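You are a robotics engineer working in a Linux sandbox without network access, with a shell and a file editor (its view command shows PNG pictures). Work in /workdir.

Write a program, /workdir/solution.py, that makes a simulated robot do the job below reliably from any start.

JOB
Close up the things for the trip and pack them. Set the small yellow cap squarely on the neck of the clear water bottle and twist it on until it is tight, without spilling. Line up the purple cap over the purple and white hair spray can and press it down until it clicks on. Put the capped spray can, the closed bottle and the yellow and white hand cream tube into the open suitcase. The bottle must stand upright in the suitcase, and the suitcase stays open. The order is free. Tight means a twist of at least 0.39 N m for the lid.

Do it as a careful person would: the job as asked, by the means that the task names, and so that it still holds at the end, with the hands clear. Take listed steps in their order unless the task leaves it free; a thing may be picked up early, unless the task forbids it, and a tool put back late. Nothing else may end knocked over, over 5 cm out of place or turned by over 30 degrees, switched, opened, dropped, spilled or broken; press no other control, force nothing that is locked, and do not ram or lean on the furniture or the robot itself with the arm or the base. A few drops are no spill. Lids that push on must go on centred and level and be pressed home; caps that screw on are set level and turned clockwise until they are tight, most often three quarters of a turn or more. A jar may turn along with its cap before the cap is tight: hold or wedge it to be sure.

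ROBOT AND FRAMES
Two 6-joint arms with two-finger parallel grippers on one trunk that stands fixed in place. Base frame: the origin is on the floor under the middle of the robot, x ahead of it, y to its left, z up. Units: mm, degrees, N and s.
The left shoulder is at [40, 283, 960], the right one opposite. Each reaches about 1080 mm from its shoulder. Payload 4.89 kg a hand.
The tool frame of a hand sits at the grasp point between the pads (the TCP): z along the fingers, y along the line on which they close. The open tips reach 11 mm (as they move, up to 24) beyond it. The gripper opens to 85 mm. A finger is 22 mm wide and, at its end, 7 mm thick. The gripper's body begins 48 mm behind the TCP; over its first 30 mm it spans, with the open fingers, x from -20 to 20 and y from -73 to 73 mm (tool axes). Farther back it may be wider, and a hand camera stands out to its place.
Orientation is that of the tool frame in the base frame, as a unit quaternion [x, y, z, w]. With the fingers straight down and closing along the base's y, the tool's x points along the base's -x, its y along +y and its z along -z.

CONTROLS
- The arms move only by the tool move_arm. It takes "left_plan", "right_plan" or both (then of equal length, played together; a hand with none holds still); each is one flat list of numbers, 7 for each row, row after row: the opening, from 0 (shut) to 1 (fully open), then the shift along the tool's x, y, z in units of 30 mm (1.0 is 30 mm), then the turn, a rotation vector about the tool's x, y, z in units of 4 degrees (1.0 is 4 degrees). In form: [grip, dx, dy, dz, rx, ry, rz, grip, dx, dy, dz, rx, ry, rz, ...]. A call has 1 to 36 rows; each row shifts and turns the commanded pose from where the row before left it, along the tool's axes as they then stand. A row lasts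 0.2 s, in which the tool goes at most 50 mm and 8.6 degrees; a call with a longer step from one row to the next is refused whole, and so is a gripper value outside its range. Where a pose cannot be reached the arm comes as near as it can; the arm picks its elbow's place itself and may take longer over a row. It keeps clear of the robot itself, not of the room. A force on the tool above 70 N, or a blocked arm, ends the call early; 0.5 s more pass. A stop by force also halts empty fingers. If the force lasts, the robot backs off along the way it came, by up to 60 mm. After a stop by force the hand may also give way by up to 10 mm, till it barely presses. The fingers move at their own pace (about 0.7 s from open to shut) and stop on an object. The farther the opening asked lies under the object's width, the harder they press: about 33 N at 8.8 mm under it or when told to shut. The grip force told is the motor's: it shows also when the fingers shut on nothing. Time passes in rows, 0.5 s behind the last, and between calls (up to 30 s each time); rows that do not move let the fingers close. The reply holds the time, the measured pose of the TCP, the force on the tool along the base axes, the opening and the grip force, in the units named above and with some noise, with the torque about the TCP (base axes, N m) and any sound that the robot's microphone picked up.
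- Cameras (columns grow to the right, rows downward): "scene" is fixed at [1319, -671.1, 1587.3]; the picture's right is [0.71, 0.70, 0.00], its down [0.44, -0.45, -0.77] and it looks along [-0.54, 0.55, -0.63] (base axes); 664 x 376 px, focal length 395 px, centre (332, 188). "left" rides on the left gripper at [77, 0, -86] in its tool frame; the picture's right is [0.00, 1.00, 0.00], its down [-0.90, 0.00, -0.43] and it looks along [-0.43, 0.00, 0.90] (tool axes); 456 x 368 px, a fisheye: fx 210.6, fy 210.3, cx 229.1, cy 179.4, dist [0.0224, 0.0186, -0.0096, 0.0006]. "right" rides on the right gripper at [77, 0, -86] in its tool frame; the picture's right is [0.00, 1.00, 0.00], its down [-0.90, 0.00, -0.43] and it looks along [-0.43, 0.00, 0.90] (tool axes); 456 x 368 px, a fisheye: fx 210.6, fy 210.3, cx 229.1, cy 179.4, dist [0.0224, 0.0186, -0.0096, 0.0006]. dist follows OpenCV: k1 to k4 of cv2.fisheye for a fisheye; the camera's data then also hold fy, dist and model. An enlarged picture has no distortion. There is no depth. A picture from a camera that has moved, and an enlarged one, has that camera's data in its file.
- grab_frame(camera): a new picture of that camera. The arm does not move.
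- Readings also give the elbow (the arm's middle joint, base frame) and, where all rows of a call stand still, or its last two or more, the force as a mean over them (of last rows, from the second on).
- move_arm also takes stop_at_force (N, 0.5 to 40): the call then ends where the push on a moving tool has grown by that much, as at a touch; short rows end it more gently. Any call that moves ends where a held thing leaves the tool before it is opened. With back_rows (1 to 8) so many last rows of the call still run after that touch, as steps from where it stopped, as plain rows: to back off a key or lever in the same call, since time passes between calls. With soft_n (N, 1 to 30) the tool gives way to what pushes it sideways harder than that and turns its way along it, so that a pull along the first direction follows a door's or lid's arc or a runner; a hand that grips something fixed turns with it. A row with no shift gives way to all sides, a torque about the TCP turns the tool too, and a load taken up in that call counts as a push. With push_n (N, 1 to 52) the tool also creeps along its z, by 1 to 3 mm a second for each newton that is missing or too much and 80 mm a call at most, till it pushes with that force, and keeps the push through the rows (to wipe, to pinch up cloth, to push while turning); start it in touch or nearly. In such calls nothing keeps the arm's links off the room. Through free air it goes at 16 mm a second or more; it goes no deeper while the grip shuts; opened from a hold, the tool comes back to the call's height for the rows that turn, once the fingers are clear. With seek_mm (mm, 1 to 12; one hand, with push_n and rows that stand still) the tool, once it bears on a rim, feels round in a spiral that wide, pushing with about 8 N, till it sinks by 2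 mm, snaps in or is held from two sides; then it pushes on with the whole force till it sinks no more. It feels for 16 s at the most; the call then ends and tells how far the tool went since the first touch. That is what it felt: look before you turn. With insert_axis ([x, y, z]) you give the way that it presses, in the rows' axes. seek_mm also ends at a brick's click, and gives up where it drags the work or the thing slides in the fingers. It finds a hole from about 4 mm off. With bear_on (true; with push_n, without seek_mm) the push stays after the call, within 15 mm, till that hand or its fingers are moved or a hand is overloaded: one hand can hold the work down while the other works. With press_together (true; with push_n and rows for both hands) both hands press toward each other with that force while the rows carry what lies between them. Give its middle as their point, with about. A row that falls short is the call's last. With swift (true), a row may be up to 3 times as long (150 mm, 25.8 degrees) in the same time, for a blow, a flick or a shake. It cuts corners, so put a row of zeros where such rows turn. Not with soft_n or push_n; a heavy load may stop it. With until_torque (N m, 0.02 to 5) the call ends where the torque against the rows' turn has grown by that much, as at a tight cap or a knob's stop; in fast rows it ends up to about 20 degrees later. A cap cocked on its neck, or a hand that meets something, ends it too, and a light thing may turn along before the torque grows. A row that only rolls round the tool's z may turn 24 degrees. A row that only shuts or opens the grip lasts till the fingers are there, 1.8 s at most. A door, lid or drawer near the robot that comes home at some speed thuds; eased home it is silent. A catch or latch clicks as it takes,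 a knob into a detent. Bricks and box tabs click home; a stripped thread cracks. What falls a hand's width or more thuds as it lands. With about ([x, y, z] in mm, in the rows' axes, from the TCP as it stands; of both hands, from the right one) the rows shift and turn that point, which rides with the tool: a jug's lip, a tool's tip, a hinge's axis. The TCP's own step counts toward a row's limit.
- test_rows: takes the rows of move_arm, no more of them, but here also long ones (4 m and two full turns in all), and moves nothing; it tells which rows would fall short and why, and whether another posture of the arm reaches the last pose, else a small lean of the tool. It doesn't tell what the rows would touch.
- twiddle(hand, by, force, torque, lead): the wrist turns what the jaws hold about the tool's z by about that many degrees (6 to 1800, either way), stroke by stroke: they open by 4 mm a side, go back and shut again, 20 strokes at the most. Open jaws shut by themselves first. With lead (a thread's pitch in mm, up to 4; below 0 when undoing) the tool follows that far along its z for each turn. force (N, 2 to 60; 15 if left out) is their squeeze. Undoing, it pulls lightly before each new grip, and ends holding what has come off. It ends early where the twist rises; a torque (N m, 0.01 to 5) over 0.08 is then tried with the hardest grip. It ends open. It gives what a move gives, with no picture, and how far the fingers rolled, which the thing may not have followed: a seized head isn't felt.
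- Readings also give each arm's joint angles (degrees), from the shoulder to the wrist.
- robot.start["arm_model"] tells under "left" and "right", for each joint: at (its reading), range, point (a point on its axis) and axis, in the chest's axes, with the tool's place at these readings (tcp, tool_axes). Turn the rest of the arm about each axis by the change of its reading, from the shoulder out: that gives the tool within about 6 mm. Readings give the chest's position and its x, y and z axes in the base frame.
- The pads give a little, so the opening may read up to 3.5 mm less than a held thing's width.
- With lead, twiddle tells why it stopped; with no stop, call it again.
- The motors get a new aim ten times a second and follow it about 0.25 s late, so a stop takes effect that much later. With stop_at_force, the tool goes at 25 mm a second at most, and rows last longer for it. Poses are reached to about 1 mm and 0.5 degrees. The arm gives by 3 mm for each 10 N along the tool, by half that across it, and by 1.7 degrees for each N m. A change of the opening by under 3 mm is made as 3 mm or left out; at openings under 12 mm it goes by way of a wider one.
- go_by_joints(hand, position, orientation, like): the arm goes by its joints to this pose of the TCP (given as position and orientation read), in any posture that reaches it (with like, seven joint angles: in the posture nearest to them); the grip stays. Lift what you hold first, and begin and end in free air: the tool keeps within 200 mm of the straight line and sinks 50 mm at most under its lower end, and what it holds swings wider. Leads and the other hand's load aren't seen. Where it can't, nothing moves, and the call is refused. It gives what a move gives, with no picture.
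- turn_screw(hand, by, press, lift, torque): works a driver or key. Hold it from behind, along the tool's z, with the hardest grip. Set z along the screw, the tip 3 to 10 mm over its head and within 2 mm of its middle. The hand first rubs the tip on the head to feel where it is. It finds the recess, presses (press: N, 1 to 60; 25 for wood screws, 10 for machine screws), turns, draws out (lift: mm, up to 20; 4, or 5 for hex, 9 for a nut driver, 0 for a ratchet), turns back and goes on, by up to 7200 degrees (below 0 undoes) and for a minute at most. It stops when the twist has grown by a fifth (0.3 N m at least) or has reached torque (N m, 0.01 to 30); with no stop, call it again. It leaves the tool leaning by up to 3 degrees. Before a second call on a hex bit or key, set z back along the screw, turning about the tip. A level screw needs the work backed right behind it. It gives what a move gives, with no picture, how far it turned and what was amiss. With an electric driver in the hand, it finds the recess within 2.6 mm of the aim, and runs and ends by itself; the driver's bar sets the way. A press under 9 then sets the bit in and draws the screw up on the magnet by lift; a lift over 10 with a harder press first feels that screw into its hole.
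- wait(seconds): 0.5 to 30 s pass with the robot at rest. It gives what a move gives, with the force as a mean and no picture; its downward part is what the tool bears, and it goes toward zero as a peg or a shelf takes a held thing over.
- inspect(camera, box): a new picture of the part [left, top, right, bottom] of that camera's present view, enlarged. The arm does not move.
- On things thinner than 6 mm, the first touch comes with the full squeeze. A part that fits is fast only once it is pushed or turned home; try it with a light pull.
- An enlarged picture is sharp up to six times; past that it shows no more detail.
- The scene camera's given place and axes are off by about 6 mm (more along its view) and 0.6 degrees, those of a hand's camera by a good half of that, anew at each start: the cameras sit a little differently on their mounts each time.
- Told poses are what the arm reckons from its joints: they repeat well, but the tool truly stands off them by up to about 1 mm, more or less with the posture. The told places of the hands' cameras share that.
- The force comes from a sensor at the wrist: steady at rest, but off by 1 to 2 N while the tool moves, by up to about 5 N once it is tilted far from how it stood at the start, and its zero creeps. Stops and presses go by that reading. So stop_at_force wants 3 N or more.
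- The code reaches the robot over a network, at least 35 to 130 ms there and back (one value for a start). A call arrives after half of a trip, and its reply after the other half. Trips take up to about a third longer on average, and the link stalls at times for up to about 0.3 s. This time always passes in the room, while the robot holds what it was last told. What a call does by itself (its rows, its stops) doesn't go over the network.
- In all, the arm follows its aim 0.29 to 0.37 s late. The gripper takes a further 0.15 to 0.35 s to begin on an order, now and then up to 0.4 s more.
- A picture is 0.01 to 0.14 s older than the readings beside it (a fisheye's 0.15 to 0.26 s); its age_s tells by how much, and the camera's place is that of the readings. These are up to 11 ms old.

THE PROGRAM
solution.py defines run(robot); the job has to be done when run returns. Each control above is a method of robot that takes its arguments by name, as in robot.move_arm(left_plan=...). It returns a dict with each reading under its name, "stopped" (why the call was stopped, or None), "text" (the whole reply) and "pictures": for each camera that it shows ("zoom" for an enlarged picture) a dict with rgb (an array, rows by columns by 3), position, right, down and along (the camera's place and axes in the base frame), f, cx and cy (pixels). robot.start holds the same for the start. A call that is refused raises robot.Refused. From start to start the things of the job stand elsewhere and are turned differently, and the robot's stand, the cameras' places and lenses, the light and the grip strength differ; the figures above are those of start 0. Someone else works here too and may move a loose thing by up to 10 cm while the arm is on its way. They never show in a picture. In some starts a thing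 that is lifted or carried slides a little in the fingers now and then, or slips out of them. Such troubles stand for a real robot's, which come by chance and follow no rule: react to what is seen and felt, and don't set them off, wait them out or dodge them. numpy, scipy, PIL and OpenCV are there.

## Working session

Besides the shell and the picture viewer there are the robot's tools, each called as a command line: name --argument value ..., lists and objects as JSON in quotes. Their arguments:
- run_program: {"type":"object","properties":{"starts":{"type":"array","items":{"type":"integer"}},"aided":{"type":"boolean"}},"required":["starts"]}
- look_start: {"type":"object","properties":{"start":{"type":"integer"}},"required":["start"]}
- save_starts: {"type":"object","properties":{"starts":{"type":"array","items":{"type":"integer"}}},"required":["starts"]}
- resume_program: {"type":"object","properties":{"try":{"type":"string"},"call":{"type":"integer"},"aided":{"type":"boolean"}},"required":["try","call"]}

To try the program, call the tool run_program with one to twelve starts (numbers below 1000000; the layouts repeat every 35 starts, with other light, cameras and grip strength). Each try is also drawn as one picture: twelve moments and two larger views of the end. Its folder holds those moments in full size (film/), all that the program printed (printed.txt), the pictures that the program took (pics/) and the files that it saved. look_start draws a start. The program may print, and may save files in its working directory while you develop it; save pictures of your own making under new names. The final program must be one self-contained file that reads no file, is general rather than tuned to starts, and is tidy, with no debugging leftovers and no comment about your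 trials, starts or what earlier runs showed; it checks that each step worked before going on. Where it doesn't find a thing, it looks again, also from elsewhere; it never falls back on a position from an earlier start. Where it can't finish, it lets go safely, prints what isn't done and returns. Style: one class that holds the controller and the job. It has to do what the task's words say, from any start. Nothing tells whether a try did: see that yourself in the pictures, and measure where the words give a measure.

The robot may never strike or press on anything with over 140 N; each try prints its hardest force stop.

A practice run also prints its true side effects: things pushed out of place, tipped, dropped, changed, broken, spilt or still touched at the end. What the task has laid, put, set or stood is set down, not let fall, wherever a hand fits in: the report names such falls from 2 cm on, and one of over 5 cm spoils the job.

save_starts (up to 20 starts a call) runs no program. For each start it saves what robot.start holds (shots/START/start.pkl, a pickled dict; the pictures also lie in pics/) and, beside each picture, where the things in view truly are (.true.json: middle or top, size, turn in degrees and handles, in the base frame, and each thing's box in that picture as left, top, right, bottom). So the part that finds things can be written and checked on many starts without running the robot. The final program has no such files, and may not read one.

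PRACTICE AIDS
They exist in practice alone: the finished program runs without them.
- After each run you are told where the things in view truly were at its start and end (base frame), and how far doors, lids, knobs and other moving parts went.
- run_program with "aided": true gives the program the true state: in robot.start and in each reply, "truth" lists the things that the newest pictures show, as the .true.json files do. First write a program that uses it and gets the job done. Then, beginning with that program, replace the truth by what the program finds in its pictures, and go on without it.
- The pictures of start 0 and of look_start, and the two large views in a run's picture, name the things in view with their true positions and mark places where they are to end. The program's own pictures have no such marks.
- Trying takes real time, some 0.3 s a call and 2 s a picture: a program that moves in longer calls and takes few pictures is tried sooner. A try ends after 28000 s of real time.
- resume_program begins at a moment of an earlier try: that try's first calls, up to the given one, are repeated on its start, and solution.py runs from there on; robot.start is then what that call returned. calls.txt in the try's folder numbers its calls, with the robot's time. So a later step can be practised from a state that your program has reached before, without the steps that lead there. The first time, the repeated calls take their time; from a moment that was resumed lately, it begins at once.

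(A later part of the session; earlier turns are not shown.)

run_program --starts '[3,7,8,9,10,11,12,13]' --aided true

```text
start 3: the program ran to its end; ended at 305 s after 180 calls; force stops 0; side effects: none; picture: runs/014_start3/film.png
truly, at the start (base frame, mm): water bottle middle [701.0, -104.0, 886.0], turned -124.0 degrees; hair spray can middle [908.0, 111.0, 857.0], turned 51.0 degrees; weekend case top [1100.0, -250.0, 786.0], turned 0.0 degrees; hand cream tube middle [744.0, 479.0, 850.0], turned -165.0 degrees
truly, at the end (base frame, mm): water bottle middle [1049.0, -401.0, 892.0], turned -138.0 degrees; hair spray can middle [1019.0, -250.0, 863.0], turned 27.0 degrees; hand cream tube middle [1020.0, -95.0, 856.0], turned -160.0 degrees
truly, parts that move: right hasp turns from 0 (shut) to 100 (open) degrees: 100 at the start, 100 to 100 on the way, 100 at the end; left hasp turns from 0 (shut) to 100 (open) degrees: 100 at the start, 100 to 100 on the way, 100 at the end; right table drawer slides from 0 (shut) to 340 (open) mm: -0 at the start, -0 to -0 on the way, -0 at the end; hair spray button slides from 0 (shut) to 3 (open) mm: -0 at the start, -0 to -0 on the way, -0 at the end; water mister trigger turns from 0 (shut) to 20 (open) degrees: -0 at the start, -0 to -0 on the way, -0 at the end; case lid turns from 0 (shut) to 102 (open) degrees: 102 at the start, 102 to 102 on the way, 102 at the end; desk fan vanes turns from 0 (shut) to 180 (open) degrees: 0 at the start, 0 to 0 on the way, 0 at the end; desk fan speed dial turns from 0 (shut) to 120 (open) degrees: 0 at the start, 0 to 0 on the way, 0 at the end
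at_force': 5} p=[851.4, 110.7, 946.7] F=[-0.6, 0.5, 1.0] Tz=0.01 w=47.2 g=32.2 q7=80.0 ['touch']
      TRUTH cap [852.0, 112.0, 925.0] yaw 103.0 tilt 0
cap rests at 123.60000000000002
    #152 255.0 l n=1  p=[851.4, 110.7, 946.7] F=[-0.4, 0.2, 0.1] Tz=0.01 w=78.4 g=0.1 q7=80.0 
    #153 256.9 l n=6  p=[851.0, 110.2, 1026.2] F=[-0.2, -0.4, -0.6] Tz=-0.01 w=78.4 g=0.0 q7=80.0 
    #154 258.9 l n=1  p=[851.0, 110.1, 1026.5] F=[0.0, -0.2, -0.6] Tz=-0.01 w=13.6 g=0.1 q7=80.0 
    #155 260.4 l n=4  p=[851.4, 110.0, 978.8] F=[-1.0, 0.0, 0.2] Tz=0.01 w=13.6 g=0.0 q7=80.0 
    #156 262.4 l n=8 {'stop_at_force': 4.0} p=[851.2, 110.0, 970.9] F=[-0.5, 0.1, 0.6] Tz=0.01 w=13.6 g=0.0 q7=80.0 ['touch']
    #157 264.3 l n=6 {'push_n': 20} p=[851.1, 110.4, 969.3] F=[-1.9, 1.0, 19.1] Tz=0.0 w=13.6 g=0.4 q7=80.0 ['heard: snap']
    #158 266.0 l n=5  p=[851.9, 110.2, 1018.0] F=[-0.5, -0.4, -0.5] Tz=-0.01 w=13.6 g=0.0 q7=80.0 
    #159 267.4 l n=3 {'stop_at_force': 15} p=[850.9, 110.7, 1029.7] F=[-0.2, 0.3, -0.8] Tz=-0.02 w=13.6 g=0.0 q7=80.0 
    #160 271.7 l n=18  p=[489.8, 399.5, 1200.4] F=[0.6, -0.2, 0.6] Tz=0.01 w=13.6 g=0.1 q7=-46.6 
next: pack the can
    #164 273.8 r n=1  p=[489.4, -400.5, 1198.9] F=[0.8, 1.4, -0.6] Tz=-0.12 w=78.0 g=0.2 q7=-47.2 
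    #165 278.4 r n=19  p=[789.0, 83.4, 980.3] F=[-1.1, 2.5, -0.7] Tz=-0.41 w=78.0 g=0.1 q7=1.8 
    #167 280.8 r n=8  p=[845.2, 109.0, 929.4] F=[-0.7, 2.2, -0.4] Tz=-0.35 w=78.0 g=0.0 q7=1.4 
    #168 282.9 r n=1  p=[845.2, 108.9, 929.6] F=[-0.6, 2.3, -0.3] Tz=-0.33 w=47.2 g=31.3 q7=1.4 
    #169 285.0 r n=7  p=[844.6, 108.8, 958.7] F=[-0.1, 2.4, -3.5] Tz=-0.33 w=47.2 g=31.8 q7=1.3 
      TRUTH can [852.0, 112.0, 886.0] yaw 51.0 tilt 0
      TRUTH cap [851.0, 112.0, 954.0] yaw 103.0 tilt 0
    #171 293.0 r n=34  p=[1010.4, -250.4, 964.8] F=[-0.6, 1.9, -1.9] Tz=-0.3 w=47.2 g=31.3 q7=1.8 
      TRUTH can [1018.0, -250.0, 892.0] yaw 27.0 tilt 0
      TRUTH cap [1018.0, -250.0, 960.0] yaw 79.0 tilt 0
    #173 297.3 r n=23 {'stop_at_force': 4.0} p=[1010.7, -250.4, 935.7] F=[-0.5, 2.2, -0.1] Tz=-0.31 w=47.2 g=31.3 q7=1.8 ['touch']
      TRUTH can [1018.0, -250.0, 863.0] yaw 27.0 tilt 0
      TRUTH cap [1018.0, -250.0, 930.0] yaw 79.0 tilt 0
    #174 298.8 r n=1  p=[1010.7, -250.5, 935.8] F=[-0.6, 1.8, -0.9] Tz=-0.27 w=78.0 g=0.0 q7=1.8 
    #175 300.8 r n=6  p=[949.1, -250.3, 986.6] F=[0.3, 2.8, -1.4] Tz=-0.4 w=78.0 g=0.1 q7=2.0 
    #177 305.2 r n=17  p=[489.9, -397.9, 1201.9] F=[0.4, 1.8, 0.3] Tz=-0.13 w=78.0 g=0.0 q7=-46.3 
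END

start 7: the program ran to its end; ended at 224 s after 128 calls; force stops 0; side effects: none; picture: runs/014_start7/film.png
truly, at the start (base frame, mm): water bottle middle [650.0, -138.0, 886.0], turned -123.0 degrees; hair spray can middle [838.0, 205.0, 857.0], turned 48.0 degrees; weekend case top [1038.0, -189.0, 786.0], turned 4.0 degrees; hand cream tube middle [666.0, 296.0, 850.0], turned 7.0 degrees; hair spray button middle [838.0, 205.0, 931.0], slid to -0.0 (shut 0.0, open 3.0); lid middle [690.0, -230.0, 786.0], turned 0.0 degrees; right hasp middle [843.0, -362.0, 873.0], turned to 100.0 degrees (shut 0.0, open 100.0); wash bag middle [750.0, -480.0, 822.0]; left hasp middle [822.0, -43.0, 873.0], turned to 100.0 degrees (shut 0.0, open 100.0)
truly, at the end (base frame, mm): water bottle middle [1023.0, -339.0, 892.0], turned -136.0 degrees; hair spray can middle [957.0, -194.0, 863.0], turned 36.0 degrees; hand cream tube middle [1004.0, -116.0, 856.0], turned 60.0 degrees
truly, parts that move: hair spray button slides from 0 (shut) to 3 (open) mm: -0 at the start, -0 to -0 on the way, -0 at the end; right hasp turns from 0 (shut) to 100 (open) degrees: 100 at the start, 100 to 100 on the way, 100 at the end; left hasp turns from 0 (shut) to 100 (open) degrees: 100 at the start, 100 to 100 on the way, 100 at the end; middle table drawer slides from 0 (shut) to 340 (open) mm: 0 at the start, 0 to 0 on the way, 0 at the end; case lid turns from 0 (shut) to 102 (open) degrees: 102 at the start, 102 to 102 on the way, 102 at the end; right table drawer slides from 0 (shut) to 340 (open) mm: -0 at the start, -0 to -0 on the way, -0 at the end; iron heat dial turns from 0 (shut) to 270 (open) degrees: 0 at the start, 0 to 0 on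 the way, 0 at the end; water mister trigger turns from 0 (shut) to 20 (open) degrees: -0 at the start, -0 to -0 on the way, -0 at the end
degrees, twist 0.57 N m 203.5
    #103 181.9 r n=1  p=[651.0, -137.9, 1008.5] F=[0.5, 0.2, 0.1] Tz=-0.02 w=62.8 g=0.1 q7=105.5 ['head pan, tilt: [3.3, 43.3]']
    #104 183.8 r n=6  p=[650.5, -138.0, 1088.1] F=[0.8, 0.0, -0.4] Tz=-0.02 w=62.8 g=0.1 q7=105.5 ['head pan, tilt: [3.3, 43.3]']
    #105 188.1 r n=18  p=[490.2, -399.2, 1201.3] F=[1.5, 0.8, 0.2] Tz=-0.02 w=62.8 g=0.0 q7=-46.5 ['head pan, tilt: [3.3, 43.3]']
    #106 189.6 l n=1  p=[649.2, -133.2, 873.7] F=[1.9, 3.7, -0.6] Tz=-0.35 w=85.2 g=0.1 q7=-35.9 ['head pan, tilt: [3.3, 43.3]']
    #107 191.5 l n=6  p=[641.6, -57.6, 898.1] F=[1.8, 2.6, -1.1] Tz=-0.31 w=85.2 g=0.1 q7=-44.0 ['head pan, tilt: [3.3, 43.3]']
    #108 196.0 l n=19  p=[489.8, 399.8, 1199.9] F=[1.3, 0.3, 0.3] Tz=-0.08 w=85.2 g=0.1 q7=-47.3 ['head pan, tilt: [3.3, 43.3]']
next: pack the bottle
    #112 197.3 r n=1  p=[490.4, -399.2, 1201.1] F=[0.9, 0.0, 0.8] Tz=0.01 w=62.8 g=0.0 q7=-46.4 ['head pan, tilt: [3.3, 43.3]']
    #113 199.6 r n=8  p=[581.9, -151.8, 1044.6] F=[1.6, -0.5, 0.5] Tz=0.09 w=62.8 g=0.1 q7=2.0 ['head pan, tilt: [3.3, 43.3]']
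    #115 202.0 r n=8  p=[643.0, -139.7, 993.4] F=[1.5, 0.2, 0.9] Tz=0.0 w=62.8 g=0.1 q7=1.2 ['head pan, tilt: [3.3, 43.3]']
    #116 204.1 r n=1  p=[642.9, -139.6, 993.1] F=[1.0, 0.2, 0.7] Tz=0.03 w=31.2 g=26.4 q7=1.2 ['head pan, tilt: [3.3, 43.3]']
    #117 206.2 r n=7  p=[644.0, -139.4, 1023.6] F=[1.2, -0.5, -4.2] Tz=0.07 w=31.2 g=26.0 q7=1.6 ['head pan, tilt: [3.3, 43.3]']
      TRUTH bottle [651.0, -138.0, 917.0] yaw -124.0 tilt 0
      TRUTH lid [651.0, -138.0, 1021.0] yaw -77.0 tilt 0
    #119 212.7 r n=28  p=[1015.4, -339.5, 1031.8] F=[1.1, 0.2, -3.1] Tz=-0.02 w=31.2 g=26.4 q7=-2.5 ['head pan, tilt: [3.3, 43.3]']
      TRUTH bottle [1023.0, -339.0, 925.0] yaw -136.0 tilt 0
      TRUTH lid [1023.0, -340.0, 1029.0] yaw -89.0 tilt 0
    #121 217.3 r n=23 {'stop_at_force': 4.0} p=[1014.9, -339.7, 999.1] F=[1.3, 0.1, -0.4] Tz=-0.01 w=31.2 g=26.3 q7=-2.6 ['head pan, tilt: [3.3, 43.3]', 'touch']
      TRUTH bottle [1023.0, -340.0, 893.0] yaw -136.0 tilt 0
      TRUTH lid [1022.0, -340.0, 996.0] yaw -89.0 tilt 0
    #122 218.8 r n=1  p=[1014.9, -339.7, 999.1] F=[1.2, 0.2, 1.2] Tz=-0.03 w=62.4 g=0.1 q7=-2.6 ['head pan, tilt: [3.3, 43.3]']
    #123 220.8 r n=6  p=[952.8, -339.5, 1049.7] F=[1.3, -0.1, 0.7] Tz=-0.02 w=62.4 g=0.0 q7=-2.8 ['head pan, tilt: [3.3, 43.3]']
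    #125 224.1 r n=13  p=[490.6, -398.2, 1200.7] F=[0.8, 0.4, 0.5] Tz=-0.02 w=62.4 g=0.1 q7=-46.3 ['head pan, tilt: [3.3, 43.3]']
END

start 8: the program ran to its end; ended at 308 s after 176 calls; force stops 0; side effects: none; picture: runs/014_start8/film.png
truly, at the start (base frame, mm): water bottle middle [809.0, -286.0, 886.0], turned 72.0 degrees; hair spray can middle [683.0, -80.0, 857.0], turned 40.0 degrees; weekend case top [1100.0, -250.0, 786.0], turned 0.0 degrees; hand cream tube middle [781.0, 441.0, 850.0], turned -98.0 degrees; hair spray button middle [683.0, -80.0, 931.0], slid to -0.0 (shut 0.0, open 3.0); lid middle [740.0, -280.0, 786.0], turned 0.0 degrees; right hasp middle [894.0, -410.0, 873.0], turned to 100.0 degrees (shut 0.0, open 100.0); wash bag middle [800.0, -530.0, 822.0]
truly, at the end (base frame, mm): water bottle middle [1075.0, -402.0, 892.0], turned 72.0 degrees; hair spray can middle [1017.0, -289.0, 863.0], turned 53.0 degrees; weekend case top [1100.0, -250.0, 786.0], turned 0.0 degrees; hand cream tube middle [996.0, -364.0, 856.0], turned -4.0 degrees
truly, parts that move: hair spray button slides from 0 (shut) to 3 (open) mm: -0 at the start, -0 to -0 on the way, -0 at the end; right hasp turns from 0 (shut) to 100 (open) degrees: 100 at the start, 100 to 100 on the way, 100 at the end; left hasp turns from 0 (shut) to 100 (open) degrees: 100 at the start, 100 to 100 on the way, 100 at the end; right table drawer slides from 0 (shut) to 340 (open) mm: -0 at the start, -0 to -0 on the way, -0 at the end; case lid turns from 0 (shut) to 102 (open) degrees: 102 at the start, 102 to 102 on the way, 102 at the end; middle table drawer slides from 0 (shut) to 340 (open) mm: 0 at the start, 0 to 0 on the way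, 0 at the end; desk fan speed dial turns from 0 (shut) to 120 (open) degrees: 0 at the start, 0 to 0 on the way, 0 at the end; water mister trigger turns from 0 (shut) to 20 (open) degrees: -0 at the start, -0 to -0 on the way, -0 at the end
 asked']
      TRUTH lid [810.0, -286.0, 990.0] yaw -141.0 tilt 0
    #147 257.3 r n=3  p=[809.3, -286.0, 1007.5] F=[0.8, -0.1, 1.1] Tz=0.12 w=31.2 g=32.1 q7=94.4 
    #148 258.6 r n=3  p=[809.6, -286.0, 1007.6] F=[-2.4, 0.2, 1.5] Tz=0.4 w=31.2 g=31.4 q7=96.6 
    #149 259.9 r n=3  p=[809.4, -286.0, 1007.5] F=[-1.9, 0.7, 0.9] Tz=0.46 w=31.2 g=31.6 q7=99.3 
    #150 261.2 r n=3  p=[809.0, -286.1, 1007.3] F=[-2.0, 0.1, -0.4] Tz=0.52 w=31.2 g=32.1 q7=101.6 
lid tight after 253 degrees, twist 0.54 N m 203.39999999999998
    #151 262.7 r n=1  p=[810.1, -286.2, 1007.5] F=[0.4, -0.7, -0.5] Tz=-0.03 w=62.4 g=0.0 q7=102.2 
    #152 264.5 r n=6  p=[808.3, -285.6, 1087.3] F=[0.1, 0.3, 0.2] Tz=-0.04 w=62.4 g=0.2 q7=101.6 
    #153 269.2 r n=20  p=[490.7, -400.9, 1200.0] F=[0.5, -0.1, 1.4] Tz=0.0 w=62.4 g=0.1 q7=-46.8 
    #154 270.7 l n=1  p=[808.4, -280.8, 873.8] F=[0.4, -1.3, 2.2] Tz=0.0 w=85.2 g=0.0 q7=-28.1 
    #155 272.6 l n=6  p=[800.9, -205.5, 898.1] F=[0.1, -1.2, 1.9] Tz=0.02 w=85.2 g=0.0 q7=-32.3 
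    #156 277.9 l n=23  p=[489.3, 398.4, 1201.4] F=[0.6, 0.1, 0.5] Tz=-0.03 w=85.2 g=0.0 q7=-46.5 
next: pack the bottle
    #160 279.6 r n=1  p=[490.7, -400.9, 1200.1] F=[0.6, 0.0, 0.3] Tz=0.01 w=62.4 g=0.2 q7=-46.6 
    #161 282.3 r n=9  p=[740.6, -285.4, 1044.3] F=[0.4, 0.6, 1.3] Tz=-0.13 w=62.4 g=0.1 q7=-0.1 
    #163 284.7 r n=8  p=[804.0, -285.9, 994.1] F=[0.7, 0.9, 1.1] Tz=-0.14 w=62.4 g=0.1 q7=0.1 
    #164 286.2 r n=1  p=[803.9, -285.9, 994.1] F=[0.8, 1.1, 1.2] Tz=-0.11 w=31.2 g=31.8 q7=0.0 
    #165 288.2 r n=7  p=[802.7, -286.2, 1023.6] F=[0.9, -0.1, -2.4] Tz=-0.04 w=31.2 g=31.6 q7=0.0 
      TRUTH bottle [809.0, -286.0, 916.0] yaw 72.0 tilt 0
      TRUTH lid [808.0, -287.0, 1020.0] yaw -148.0 tilt 0
    #167 297.0 r n=36  p=[1068.3, -400.0, 1030.3] F=[1.0, 0.7, -2.9] Tz=-0.11 w=31.2 g=31.6 q7=-5.4 
      TRUTH bottle [1075.0, -402.0, 923.0] yaw 72.0 tilt 1
      TRUTH lid [1074.0, -401.0, 1026.0] yaw -148.0 tilt 1
    #169 301.4 r n=23 {'stop_at_force': 4.0} p=[1067.1, -399.6, 1000.3] F=[0.2, -0.1, -0.4] Tz=-0.05 w=31.2 g=31.9 q7=-5.4 ['touch']
      TRUTH bottle [1074.0, -401.0, 893.0] yaw 72.0 tilt 1
      TRUTH lid [1073.0, -400.0, 996.0] yaw -148.0 tilt 1
    #170 302.7 r n=1  p=[1067.0, -399.6, 1000.4] F=[0.2, -0.1, 1.9] Tz=-0.05 w=62.1 g=0.0 q7=-5.4 
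    #171 304.6 r n=6  p=[1006.1, -400.1, 1051.2] F=[0.6, 1.2, 2.3] Tz=-0.19 w=62.1 g=0.0 q7=-5.5 
    #173 308.1 r n=14  p=[489.7, -398.5, 1199.6] F=[0.4, 0.8, 0.0] Tz=-0.04 w=62.1 g=0.0 q7=-46.5 
END

start 9: the program ran to its end; ended at 267 s after 160 calls; force stops 0; side effects: none; picture: runs/014_start9/film.png
truly, at the start (base frame, mm): water bottle middle [748.0, -209.0, 886.0], turned 12.0 degrees; hair spray can middle [949.0, 142.0, 857.0], turned 126.0 degrees; weekend case top [1100.0, -250.0, 786.0], turned 0.0 degrees; hand cream tube middle [782.0, 184.0, 850.0], turned -159.0 degrees
truly, at the end (base frame, mm): water bottle middle [1075.0, -397.0, 892.0], turned 1.0 degrees; hair spray can middle [1019.0, -212.0, 863.0], turned 149.0 degrees; hand cream tube middle [1018.0, -327.0, 856.0], turned 179.0 degrees
truly, parts that move: hair spray button slides from 0 (shut) to 3 (open) mm: -0 at the start, -0 to -0 on the way, -0 at the end; left hasp turns from 0 (shut) to 100 (open) degrees: 100 at the start, 100 to 100 on the way, 100 at the end; iron heat dial turns from 0 (shut) to 270 (open) degrees: 0 at the start, 0 to 0 on the way, 0 at the end; middle table drawer slides from 0 (shut) to 340 (open) mm: 0 at the start, 0 to 0 on the way, 0 at the end; right hasp turns from 0 (shut) to 100 (open) degrees: 100 at the start, 100 to 100 on the way, 100 at the end; right table drawer slides from 0 (shut) to 340 (open) mm: -0 at the start, -0 to -0 on the way, -0 at the end; water mister trigger turns from 0 (shut) to 20 (open) degrees: -0 at the start, -0 to -0 on the way, -0 at the end; case lid turns from 0 (shut) to 102 (open) degrees: 102 at the start, 102 to 102 on the way, 102 at the end
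      TRUTH lid [748.0, -209.0, 990.0] yaw -147.0 tilt 0
    #131 218.8 r n=3  p=[748.7, -209.0, 1008.1] F=[-1.5, -0.7, -0.6] Tz=0.15 w=31.2 g=38.6 q7=95.9 
    #132 220.0 r n=3  p=[748.9, -208.9, 1008.1] F=[-0.5, -0.3, -0.3] Tz=0.45 w=31.6 g=39.1 q7=98.2 
    #133 221.3 r n=3  p=[749.5, -209.0, 1008.5] F=[0.0, -1.0, 0.2] Tz=0.5 w=31.6 g=38.6 q7=100.9 
    #134 222.6 r n=3  p=[749.1, -208.9, 1008.5] F=[-0.5, -1.1, -0.5] Tz=0.55 w=31.6 g=38.8 q7=103.5 
lid tight after 254 degrees, twist 0.54 N m 203.5
    #135 224.0 r n=1  p=[749.1, -208.9, 1008.6] F=[-1.0, -0.6, 0.5] Tz=-0.02 w=62.4 g=0.1 q7=103.5 
    #136 225.9 r n=6  p=[749.0, -208.6, 1088.0] F=[0.0, 0.6, -0.1] Tz=-0.04 w=62.4 g=0.0 q7=103.4 
    #137 230.3 r n=19  p=[490.4, -399.1, 1201.3] F=[-1.3, -0.2, 1.5] Tz=0.0 w=62.4 g=0.1 q7=-46.3 
    #138 231.6 l n=1  p=[747.3, -204.2, 874.2] F=[-1.3, 0.2, 1.1] Tz=0.15 w=85.2 g=0.0 q7=-32.1 
    #139 233.5 l n=6  p=[739.2, -129.0, 898.9] F=[-1.2, -0.3, 0.8] Tz=0.16 w=85.2 g=0.1 q7=-37.3 
    #140 238.3 l n=21  p=[489.1, 400.5, 1198.9] F=[0.1, -1.2, -1.0] Tz=0.09 w=85.2 g=0.0 q7=-47.3 
next: pack the bottle
    #144 239.9 r n=1  p=[490.7, -399.4, 1201.3] F=[-1.2, -0.1, -0.3] Tz=-0.01 w=62.4 g=0.0 q7=-46.2 
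    #145 242.2 r n=8  p=[679.4, -223.1, 1044.2] F=[-0.9, -0.1, 0.6] Tz=0.04 w=62.4 g=0.1 q7=-6.1 
    #147 244.5 r n=8  p=[741.8, -210.7, 993.7] F=[-0.6, -0.2, -0.8] Tz=0.06 w=62.4 g=0.2 q7=-5.0 
    #148 246.0 r n=1  p=[741.8, -210.8, 993.8] F=[-0.9, -0.3, -0.8] Tz=0.02 w=31.2 g=38.7 q7=-5.0 
    #149 248.1 r n=7  p=[741.3, -210.3, 1023.4] F=[-0.9, -0.5, -5.5] Tz=0.07 w=31.2 g=38.2 q7=-5.3 
      TRUTH bottle [747.0, -209.0, 916.0] yaw 13.0 tilt 1
      TRUTH lid [748.0, -209.0, 1020.0] yaw -153.0 tilt 1
    #151 255.6 r n=32  p=[1067.8, -399.0, 1030.1] F=[0.3, -0.5, -5.0] Tz=0.1 w=31.2 g=38.9 q7=-4.8 
      TRUTH bottle [1075.0, -398.0, 923.0] yaw 1.0 tilt 1
      TRUTH lid [1075.0, -399.0, 1027.0] yaw -165.0 tilt 1
    #153 259.9 r n=23 {'stop_at_force': 4.0} p=[1068.2, -398.7, 999.6] F=[-0.9, -0.3, -2.2] Tz=0.09 w=31.2 g=39.0 q7=-4.8 ['touch']
      TRUTH bottle [1075.0, -398.0, 893.0] yaw 1.0 tilt 0
      TRUTH lid [1075.0, -399.0, 996.0] yaw -165.0 tilt 0
    #154 261.4 r n=1  p=[1068.2, -398.7, 999.6] F=[-1.0, -0.3, -0.7] Tz=0.06 w=62.0 g=0.1 q7=-4.8 
    #155 263.4 r n=6  p=[1006.4, -399.3, 1050.8] F=[-0.7, -0.5, -1.6] Tz=0.08 w=62.0 g=0.0 q7=-5.2 
    #157 266.9 r n=14  p=[490.2, -402.5, 1197.6] F=[-0.1, 0.0, -0.2] Tz=0.04 w=62.0 g=0.1 q7=-47.5 
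END

start 10: the program ran to its end; ended at 228 s after 128 calls; force stops 0; side effects: none; picture: runs/014_start10/film.png
truly, at the start (base frame, mm): water bottle middle [700.0, -160.0, 886.0], turned 157.0 degrees; hair spray can middle [793.0, 238.0, 857.0], turned -28.0 degrees; weekend case top [1050.0, -250.0, 786.0], turned 0.0 degrees; hand cream tube middle [855.0, 144.0, 850.0], turned 79.0 degrees; hair spray button middle [793.0, 238.0, 931.0], slid to -0.0 (shut 0.0, open 3.0); lid middle [710.0, -20.0, 801.0], turned 0.0 degrees
truly, at the end (base frame, mm): water bottle middle [1051.0, -398.0, 892.0], turned 144.0 degrees; hair spray can middle [995.0, -250.0, 863.0], turned 9.0 degrees; hand cream tube middle [971.0, -173.0, 856.0], turned 15.0 degrees
truly, parts that move: hair spray button slides from 0 (shut) to 3 (open) mm: -0 at the start, -0 to -0 on the way, -0 at the end; left hasp turns from 0 (shut) to 100 (open) degrees: 100 at the start, 100 to 100 on the way, 100 at the end; iron heat dial turns from 0 (shut) to 270 (open) degrees: 0 at the start, 0 to 0 on the way, 0 at the end; right hasp turns from 0 (shut) to 100 (open) degrees: 100 at the start, 100 to 100 on the way, 100 at the end; case lid turns from 0 (shut) to 102 (open) degrees: 102 at the start, 102 to 102 on the way, 102 at the end; right table drawer slides from 0 (shut) to 340 (open) mm: -0 at the start, -0 to -0 on the way, -0 at the end; middle table drawer slides from 0 (shut) to 340 (open) mm: 0 at the start, 0 to 0 on the way, 0 at the end; water mister trigger turns from 0 (shut) to 20 (open) degrees: -0 at the start, -0 to -0 on the way, -0 at the end
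0, -161.0, 990.0] yaw -117.0 tilt 1
    #99 180.1 r n=3  p=[700.3, -162.0, 1009.1] F=[-0.3, -0.5, -0.2] Tz=0.21 w=31.7 g=39.6 q7=94.0 
    #100 181.5 r n=3  p=[700.3, -161.8, 1009.0] F=[-0.1, -0.5, -0.4] Tz=0.45 w=31.7 g=38.5 q7=96.6 
    #101 182.7 r n=3  p=[700.2, -161.8, 1009.0] F=[0.0, -0.5, -0.4] Tz=0.5 w=31.7 g=38.3 q7=99.1 
    #102 184.0 r n=3  p=[700.1, -161.8, 1008.9] F=[-0.1, -0.1, -0.6] Tz=0.57 w=31.7 g=38.3 q7=101.7 
lid tight after 253 degrees, twist 0.56 N m 203.79999999999995
    #103 185.3 r n=1  p=[700.4, -162.3, 1009.0] F=[0.3, 0.0, -0.3] Tz=0.0 w=62.4 g=0.1 q7=101.8 
    #104 187.2 r n=6  p=[700.2, -163.1, 1088.4] F=[0.0, -0.5, -0.9] Tz=-0.01 w=62.4 g=0.1 q7=101.7 
    #105 191.5 r n=18  p=[489.8, -399.4, 1200.4] F=[-2.7, -0.1, -0.1] Tz=-0.08 w=62.4 g=0.0 q7=-46.5 
    #106 192.9 l n=1  p=[699.3, -155.3, 873.1] F=[-2.5, -0.7, -0.1] Tz=0.39 w=85.3 g=0.0 q7=-34.3 
    #107 194.8 l n=6  p=[691.4, -79.7, 897.7] F=[-2.4, -1.2, 0.2] Tz=0.38 w=85.3 g=0.1 q7=-42.0 
    #108 199.5 l n=20  p=[489.7, 402.2, 1197.6] F=[-0.3, -1.7, -0.4] Tz=0.13 w=85.3 g=0.1 q7=-47.4 
next: pack the bottle
    #112 201.0 r n=1  p=[489.8, -399.6, 1200.2] F=[-3.0, -0.4, 0.1] Tz=-0.07 w=62.4 g=0.0 q7=-46.4 
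    #113 203.5 r n=9  p=[632.0, -174.0, 1044.1] F=[-5.1, 0.0, 0.2] Tz=-0.15 w=62.4 g=0.0 q7=-1.1 
    #115 205.9 r n=8  p=[693.3, -161.2, 994.3] F=[-5.3, -0.1, 0.4] Tz=-0.14 w=62.4 g=0.0 q7=-1.0 
    #116 208.0 r n=1  p=[693.2, -161.4, 994.2] F=[-5.3, -0.6, 0.4] Tz=-0.15 w=31.2 g=38.9 q7=-1.0 
    #117 210.0 r n=7  p=[693.2, -161.8, 1023.3] F=[-4.7, 0.0, -4.2] Tz=-0.14 w=31.2 g=38.8 q7=-1.1 
      TRUTH bottle [700.0, -160.0, 916.0] yaw 156.0 tilt 0
      TRUTH lid [700.0, -160.0, 1019.0] yaw -124.0 tilt 0
    #119 216.8 r n=29  p=[1043.5, -398.0, 1029.9] F=[-4.9, 0.5, -4.6] Tz=-0.08 w=31.2 g=39.0 q7=-5.3 
      TRUTH bottle [1051.0, -397.0, 922.0] yaw 144.0 tilt 0
      TRUTH lid [1051.0, -397.0, 1026.0] yaw -136.0 tilt 0
    #121 221.2 r n=23 {'stop_at_force': 4.0} p=[1043.8, -398.0, 999.8] F=[-4.4, 0.8, -2.5] Tz=-0.14 w=31.2 g=38.9 q7=-5.4 ['touch']
      TRUTH bottle [1051.0, -397.0, 893.0] yaw 144.0 tilt 0
      TRUTH lid [1051.0, -397.0, 996.0] yaw -136.0 tilt 0
    #122 222.7 r n=1  p=[1043.8, -398.0, 999.8] F=[-4.6, 0.6, -0.4] Tz=-0.08 w=61.9 g=0.1 q7=-5.4 
    #123 224.6 r n=6  p=[982.8, -398.0, 1051.6] F=[-4.3, 1.0, -0.5] Tz=-0.14 w=61.9 g=0.1 q7=-5.8 
    #125 228.1 r n=13  p=[489.5, -399.8, 1200.2] F=[-2.8, 0.0, -0.1] Tz=-0.09 w=61.9 g=0.1 q7=-46.8 
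END

start 11: the program ran to its end; ended at 250 s after 144 calls; force stops 0; side effects: none; picture: runs/014_start11/film.png
truly, at the start (base frame, mm): water bottle middle [717.0, -368.0, 886.0], turned -30.0 degrees; hair spray can middle [854.0, 124.0, 857.0], turned 108.0 degrees; weekend case top [1000.0, -250.0, 786.0], turned 0.0 degrees; hand cream tube middle [771.0, 235.0, 850.0], turned -1.0 degrees; lid middle [640.0, -280.0, 786.0], turned 0.0 degrees; right hasp middle [794.0, -410.0, 873.0], turned to 100.0 degrees (shut 0.0, open 100.0); left hasp middle [794.0, -90.0, 873.0], turned to 100.0 degrees (shut 0.0, open 100.0)
truly, at the end (base frame, mm): water bottle middle [1051.0, -400.0, 892.0], turned -18.0 degrees; hair spray can middle [974.0, -249.0, 863.0], turned 156.0 degrees; weekend case top [1000.0, -250.0, 786.0], turned 0.0 degrees; hand cream tube middle [973.0, -134.0, 856.0], turned 72.0 degrees; wash bag middle [700.0, -530.0, 822.0]; right hasp middle [794.0, -410.0, 873.0], turned to 100.0 degrees (shut 0.0, open 100.0)
truly, parts that move: right hasp turns from 0 (shut) to 100 (open) degrees: 100 at the start, 100 to 100 on the way, 100 at the end; left hasp turns from 0 (shut) to 100 (open) degrees: 100 at the start, 100 to 100 on the way, 100 at the end; hair spray button slides from 0 (shut) to 3 (open) mm: -0 at the start, -0 to -0 on the way, -0 at the end; iron heat dial turns from 0 (shut) to 270 (open) degrees: 0 at the start, 0 to 0 on the way, 0 at the end; middle table drawer slides from 0 (shut) to 340 (open) mm: 0 at the start, 0 to 0 on the way, 0 at the end; case lid turns from 0 (shut) to 102 (open) degrees: 102 at the start, 102 to 102 on the way, 102 at the end; right table drawer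 slides from 0 (shut) to 340 (open) mm: -0 at the start, -0 to -0 on the way, -0 at the end; water mister trigger turns from 0 (shut) to 20 (open) degrees: -0 at the start, -0 to -0 on the way, -0 at the end
.9, -368.2, 1008.2] F=[0.3, -0.3, -0.5] Tz=0.14 w=31.3 g=31.4 q7=96.0 
    #115 199.6 r n=3  p=[718.1, -368.0, 1008.3] F=[-0.1, -0.1, 0.1] Tz=0.4 w=31.3 g=32.1 q7=98.7 
    #116 200.8 r n=3  p=[718.2, -368.1, 1008.2] F=[-1.3, 0.1, -0.2] Tz=0.42 w=31.3 g=31.8 q7=101.4 
    #117 202.2 r n=3  p=[718.2, -368.1, 1008.2] F=[-0.9, -0.1, -0.1] Tz=0.5 w=31.3 g=31.5 q7=103.6 
    #118 203.4 r n=3  p=[717.8, -368.0, 1008.1] F=[-1.3, -0.2, -0.1] Tz=0.55 w=31.3 g=31.4 q7=106.1 
lid tight after 255 degrees, twist 0.56 N m 203.5
    #119 204.8 r n=1  p=[717.8, -368.0, 1008.1] F=[0.2, -0.1, 0.5] Tz=0.01 w=62.3 g=0.1 q7=106.2 
    #120 206.6 r n=6  p=[717.4, -367.9, 1088.2] F=[-0.3, 0.4, -0.3] Tz=0.0 w=62.3 g=0.0 q7=106.2 
    #121 211.6 r n=21  p=[490.8, -399.5, 1201.0] F=[-0.9, -0.4, 0.4] Tz=-0.03 w=62.3 g=0.2 q7=-46.2 
    #122 213.0 l n=1  p=[717.0, -362.5, 873.3] F=[-1.5, 2.2, -4.3] Tz=0.17 w=84.9 g=0.0 q7=-22.2 
    #123 214.9 l n=6  p=[708.4, -287.2, 898.7] F=[-1.7, 1.8, -4.3] Tz=0.2 w=84.9 g=0.1 q7=-24.6 
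    #124 220.9 l n=26  p=[491.1, 400.6, 1199.3] F=[0.4, 0.3, 0.9] Tz=-0.02 w=84.9 g=0.1 q7=-47.1 
next: pack the bottle
    #128 222.4 r n=1  p=[491.1, -399.4, 1200.8] F=[-0.6, 0.1, 0.5] Tz=-0.04 w=62.3 g=0.1 q7=-46.1 
    #129 224.6 r n=7  p=[649.4, -353.5, 1044.8] F=[-0.6, 0.6, 1.0] Tz=-0.06 w=62.3 g=0.1 q7=4.9 
    #131 226.9 r n=8  p=[711.1, -366.4, 993.5] F=[-0.9, 0.3, 0.7] Tz=-0.02 w=62.3 g=0.1 q7=4.7 
    #132 229.1 r n=1  p=[711.0, -366.6, 993.6] F=[-0.7, 0.0, 0.6] Tz=-0.05 w=31.3 g=31.6 q7=4.7 
    #133 231.1 r n=7  p=[710.1, -366.5, 1023.6] F=[-0.4, 0.5, -4.6] Tz=-0.07 w=31.3 g=31.9 q7=4.2 
      TRUTH bottle [716.0, -368.0, 917.0] yaw -30.0 tilt 0
      TRUTH lid [716.0, -368.0, 1020.0] yaw -10.0 tilt 0
    #135 238.6 r n=32  p=[1043.6, -399.0, 1029.9] F=[-1.2, 0.4, -3.6] Tz=-0.05 w=31.3 g=31.7 q7=-5.5 
      TRUTH bottle [1050.0, -400.0, 923.0] yaw -18.0 tilt 0
      TRUTH lid [1050.0, -399.0, 1027.0] yaw 1.0 tilt 0
    #137 243.0 r n=23 {'stop_at_force': 4.0} p=[1043.8, -399.5, 999.6] F=[-1.0, 0.7, -1.0] Tz=-0.1 w=31.3 g=32.0 q7=-5.4 ['touch']
      TRUTH bottle [1051.0, -400.0, 893.0] yaw -18.0 tilt 0
      TRUTH lid [1050.0, -399.0, 996.0] yaw 1.0 tilt 0
    #138 244.3 r n=1  p=[1043.8, -399.5, 999.6] F=[-0.8, 0.5, 1.1] Tz=-0.08 w=62.0 g=0.0 q7=-5.4 
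    #139 246.2 r n=6  p=[982.7, -399.4, 1051.0] F=[-0.6, 0.3, 0.6] Tz=-0.08 w=62.0 g=0.0 q7=-5.9 
    #141 249.6 r n=13  p=[489.1, -398.4, 1200.7] F=[-0.6, 0.5, 0.6] Tz=-0.05 w=62.0 g=0.0 q7=-46.5 
END

start 12: the program ran to its end; ended at 255 s after 172 calls; force stops 0; side effects: none; picture: runs/014_start12/film.png
truly, at the start (base frame, mm): water bottle middle [719.0, -260.0, 886.0], turned -90.0 degrees; hair spray can middle [763.0, 331.0, 857.0], turned -178.0 degrees; weekend case top [1000.0, -200.0, 786.0], turned 0.0 degrees; hand cream tube middle [693.0, 249.0, 850.0], turned -4.0 degrees; hair spray button middle [763.0, 331.0, 931.0], slid to -0.0 (shut 0.0, open 3.0); lid middle [660.0, 30.0, 801.0], turned 0.0 degrees; lid middle [640.0, -230.0, 786.0], turned 0.0 degrees; right hasp middle [794.0, -360.0, 873.0], turned to 100.0 degrees (shut 0.0, open 100.0)
truly, at the end (base frame, mm): water bottle middle [1052.0, -349.0, 892.0], turned -89.0 degrees; hair spray can middle [1000.0, -199.0, 863.0], turned -154.0 degrees; weekend case top [1000.0, -200.0, 786.0], turned 0.0 degrees; hand cream tube middle [852.0, 70.0, 850.0], turned -27.0 degrees; wash bag middle [700.0, -480.0, 822.0]; right hasp middle [794.0, -360.0, 873.0], turned to 100.0 degrees (shut 0.0, open 100.0)
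truly, parts that move: hair spray button slides from 0 (shut) to 3 (open) mm: -0 at the start, -0 to -0 on the way, -0 at the end; right hasp turns from 0 (shut) to 100 (open) degrees: 100 at the start, 100 to 100 on the way, 100 at the end; left hasp turns from 0 (shut) to 100 (open) degrees: 100 at the start, 100 to 100 on the way, 100 at the end; middle table drawer slides from 0 (shut) to 340 (open) mm: 0 at the start, 0 to 0 on the way, 0 at the end; right table drawer slides from 0 (shut) to 340 (open) mm: -0 at the start, -0 to -0 on the way, -0 at the end; iron heat dial turns from 0 (shut) to 270 (open) degrees: 0 at the start, 0 to 0 on the way, 0 at the end; case lid turns from 0 (shut) to 102 (open) degrees: 102 at the start, 102 to 102 on the way, 102 at the end; water mister trigger turns from 0 (shut) to 20 (open) degrees: -0 at the start, -0 to -0 on the way, -0 at the end
[709.8, -179.7, 899.0] F=[5.5, -4.6, -0.4] Tz=-0.62 w=84.8 g=0.1 q7=-31.5 ['head pan, tilt: [-6.3, 40.6]']
    #122 219.8 l n=23  p=[491.8, 401.5, 1198.1] F=[-0.3, -0.9, 0.0] Tz=0.11 w=84.8 g=0.0 q7=-47.6 ['head pan, tilt: [-6.3, 40.6]']
next: pack the bottle
    #126 221.3 r n=1  p=[489.7, -399.2, 1199.6] F=[-0.5, 0.9, -0.4] Tz=-0.07 w=62.4 g=0.1 q7=-46.3 ['head pan, tilt: [-6.3, 40.6]']
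    #127 223.5 r n=7  p=[648.9, -259.8, 1043.7] F=[-1.3, 1.2, 0.8] Tz=-0.13 w=62.4 g=0.2 q7=2.2 ['head pan, tilt: [-6.3, 40.6]']
    #129 225.9 r n=8  p=[712.2, -260.2, 993.4] F=[-0.9, 1.7, 1.1] Tz=-0.18 w=62.4 g=0.1 q7=1.8 ['head pan, tilt: [-6.3, 40.6]']
    #130 227.8 r n=1  p=[712.2, -260.2, 993.4] F=[-0.7, 2.0, 1.1] Tz=-0.17 w=30.7 g=29.9 q7=1.8 ['head pan, tilt: [-6.3, 40.6]']
    #131 230.0 r n=7  p=[712.5, -260.3, 1023.5] F=[-0.7, 2.0, -3.5] Tz=-0.24 w=30.7 g=29.7 q7=2.1 ['head pan, tilt: [-6.3, 40.6]']
      TRUTH bottle [719.0, -260.0, 917.0] yaw -90.0 tilt 1
      TRUTH lid [719.0, -261.0, 1020.0] yaw -132.0 tilt 1
    #133 237.5 r n=32  p=[1044.0, -349.2, 1031.3] F=[-1.0, 1.7, -3.3] Tz=-0.2 w=30.7 g=29.9 q7=-2.9 ['head pan, tilt: [-6.3, 40.6]']
      TRUTH bottle [1052.0, -349.0, 925.0] yaw -89.0 tilt 1
      TRUTH lid [1051.0, -350.0, 1028.0] yaw -131.0 tilt 1
    #135 242.2 r n=23 {'stop_at_force': 4.0} p=[1043.8, -349.2, 999.5] F=[-0.7, 2.1, -0.6] Tz=-0.19 w=30.7 g=29.5 q7=-2.8 ['head pan, tilt: [-6.3, 40.6]', 'touch']
      TRUTH bottle [1051.0, -349.0, 893.0] yaw -89.0 tilt 1
      TRUTH lid [1050.0, -349.0, 996.0] yaw -131.0 tilt 1
    #136 243.7 r n=1  p=[1043.7, -349.2, 999.5] F=[-0.7, 1.4, 1.4] Tz=-0.16 w=62.0 g=0.0 q7=-2.8 ['head pan, tilt: [-6.3, 40.6]']
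    #137 245.6 r n=6  p=[981.6, -349.2, 1050.3] F=[-0.9, 1.8, 0.7] Tz=-0.21 w=62.0 g=0.1 q7=-3.4 ['head pan, tilt: [-6.3, 40.6]']
    #139 249.0 r n=13  p=[489.5, -397.4, 1201.5] F=[0.3, 0.5, -0.1] Tz=-0.04 w=62.0 g=0.0 q7=-46.0 ['head pan, tilt: [-6.3, 40.6]']
could not plan the next step: found no way to go on
could not plan the next step: found no way to go on
could not plan the next step: found no way to go on
could not plan the next step: found no way to go on
could not plan the next step: found no way to go on
could not plan the next step: found no way to go on
could not plan the next step: found no way to go on
could not plan the next step: found no way to go on
could not plan the next step: found no way to go on
could not plan the next step: found no way to go on
not done: pack the tube
END

start 13: the program ran to its end; ended at 253 s after 144 calls; force stops 0; side effects: none; picture: runs/014_start13/film.png
truly, at the start (base frame, mm): water bottle middle [660.0, -198.0, 886.0], turned 82.0 degrees; hair spray can middle [818.0, 207.0, 857.0], turned -67.0 degrees; weekend case top [1050.0, -250.0, 786.0], turned 0.0 degrees; hand cream tube middle [820.0, 55.0, 850.0], turned -1.0 degrees; hair spray button middle [818.0, 207.0, 931.0], slid to -0.0 (shut 0.0, open 3.0); lid middle [690.0, -280.0, 786.0], turned 0.0 degrees
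truly, at the end (base frame, mm): water bottle middle [1051.0, -401.0, 892.0], turned 69.0 degrees; hair spray can middle [994.0, -256.0, 863.0], turned -22.0 degrees; hand cream tube middle [1078.0, -212.0, 856.0], turned 32.0 degrees
truly, parts that move: hair spray button slides from 0 (shut) to 3 (open) mm: -0 at the start, -0 to -0 on the way, -0 at the end; left hasp turns from 0 (shut) to 100 (open) degrees: 100 at the start, 100 to 100 on the way, 100 at the end; iron heat dial turns from 0 (shut) to 270 (open) degrees: 0 at the start, 0 to 0 on the way, 0 at the end; case lid turns from 0 (shut) to 102 (open) degrees: 102 at the start, 102 to 102 on the way, 102 at the end; right hasp turns from 0 (shut) to 100 (open) degrees: 100 at the start, 100 to 100 on the way, 100 at the end; right table drawer slides from 0 (shut) to 340 (open) mm: -0 at the start, -0 to -0 on the way, -0 at the end; middle table drawer slides from 0 (shut) to 340 (open) mm: 0 at the start, 0 to 0 on the way, 0 at the end; water mister trigger turns from 0 (shut) to 20 (open) degrees: -0 at the start, -0 to -0 on the way, -0 at the end
 r n=3  p=[661.0, -197.6, 1007.0] F=[-0.6, -1.0, -0.2] Tz=0.43 w=31.7 g=33.9 q7=97.9 
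    #116 203.9 r n=3  p=[660.9, -197.7, 1007.0] F=[-1.0, -0.8, 0.2] Tz=0.51 w=31.7 g=34.0 q7=100.8 
    #117 205.3 r n=3  p=[660.9, -197.9, 1007.0] F=[-0.7, -0.3, -0.7] Tz=0.52 w=31.7 g=34.1 q7=103.0 
    #118 206.7 r n=3  p=[660.7, -197.9, 1006.9] F=[-1.0, -0.9, -0.3] Tz=0.62 w=31.2 g=33.4 q7=105.7 
lid tight after 255 degrees, twist 0.59 N m 202.29999999999995
    #119 208.2 r n=1  p=[660.6, -197.9, 1006.9] F=[0.0, -0.3, -0.3] Tz=0.02 w=62.5 g=0.0 q7=105.7 
    #120 210.2 r n=6  p=[660.6, -197.7, 1087.0] F=[-0.4, -0.1, -0.6] Tz=0.0 w=62.5 g=0.1 q7=105.5 
    #121 214.8 r n=19  p=[489.7, -399.0, 1200.5] F=[0.9, 0.1, -1.1] Tz=-0.01 w=62.5 g=0.1 q7=-46.3 
    #122 216.2 l n=1  p=[660.6, -192.7, 873.7] F=[2.2, 1.5, -0.5] Tz=-0.26 w=84.7 g=0.1 q7=-50.3 
    #123 218.1 l n=6  p=[668.3, -117.6, 898.2] F=[2.3, 0.7, -0.2] Tz=-0.29 w=85.1 g=0.0 q7=-61.5 
    #124 223.3 l n=22  p=[491.5, 400.6, 1200.2] F=[0.9, 0.2, -0.4] Tz=-0.04 w=85.1 g=0.0 q7=-46.9 
next: pack the bottle
    #128 224.8 r n=1  p=[489.1, -399.4, 1200.3] F=[0.6, -0.2, -1.1] Tz=0.01 w=62.5 g=0.1 q7=-46.3 
    #129 227.2 r n=8  p=[592.2, -212.0, 1044.9] F=[1.4, -0.5, -0.9] Tz=0.05 w=62.5 g=0.1 q7=-4.2 
    #131 229.6 r n=8  p=[653.1, -199.5, 994.1] F=[1.4, -0.6, -1.3] Tz=0.08 w=62.5 g=0.1 q7=-3.6 
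    #132 231.9 r n=1  p=[653.0, -199.6, 994.1] F=[1.2, -0.8, -1.4] Tz=0.1 w=31.2 g=33.8 q7=-3.6 
    #133 234.1 r n=7  p=[653.4, -199.9, 1022.9] F=[1.7, -0.5, -6.2] Tz=0.04 w=31.2 g=33.8 q7=-3.6 
      TRUTH bottle [660.0, -198.0, 915.0] yaw 81.0 tilt 0
      TRUTH lid [660.0, -198.0, 1019.0] yaw -103.0 tilt 0
    #135 241.1 r n=30  p=[1041.7, -400.1, 1032.2] F=[1.8, 0.1, -4.8] Tz=-0.05 w=31.2 g=34.1 q7=-5.2 
      TRUTH bottle [1050.0, -400.0, 925.0] yaw 69.0 tilt 1
      TRUTH lid [1049.0, -400.0, 1028.0] yaw -116.0 tilt 1
    #137 245.8 r n=23 {'stop_at_force': 4.0} p=[1041.4, -400.8, 1000.3] F=[2.7, -0.4, -2.1] Tz=0.03 w=31.2 g=33.3 q7=-5.2 ['touch']
      TRUTH bottle [1049.0, -401.0, 893.0] yaw 69.0 tilt 1
      TRUTH lid [1048.0, -401.0, 996.0] yaw -116.0 tilt 1
    #138 247.4 r n=1  p=[1041.6, -400.8, 1000.7] F=[2.2, -0.1, -0.8] Tz=-0.02 w=62.0 g=0.2 q7=-5.3 
      TRUTH lid [1051.0, -401.0, 996.0] yaw -116.0 tilt 0
    #139 249.3 r n=6  p=[979.6, -399.7, 1050.2] F=[2.5, -0.6, -1.6] Tz=0.01 w=62.0 g=0.0 q7=-5.5 
    #141 252.8 r n=13  p=[489.5, -398.0, 1198.1] F=[1.5, -0.7, -1.0] Tz=0.06 w=62.0 g=0.0 q7=-46.0 
END
```

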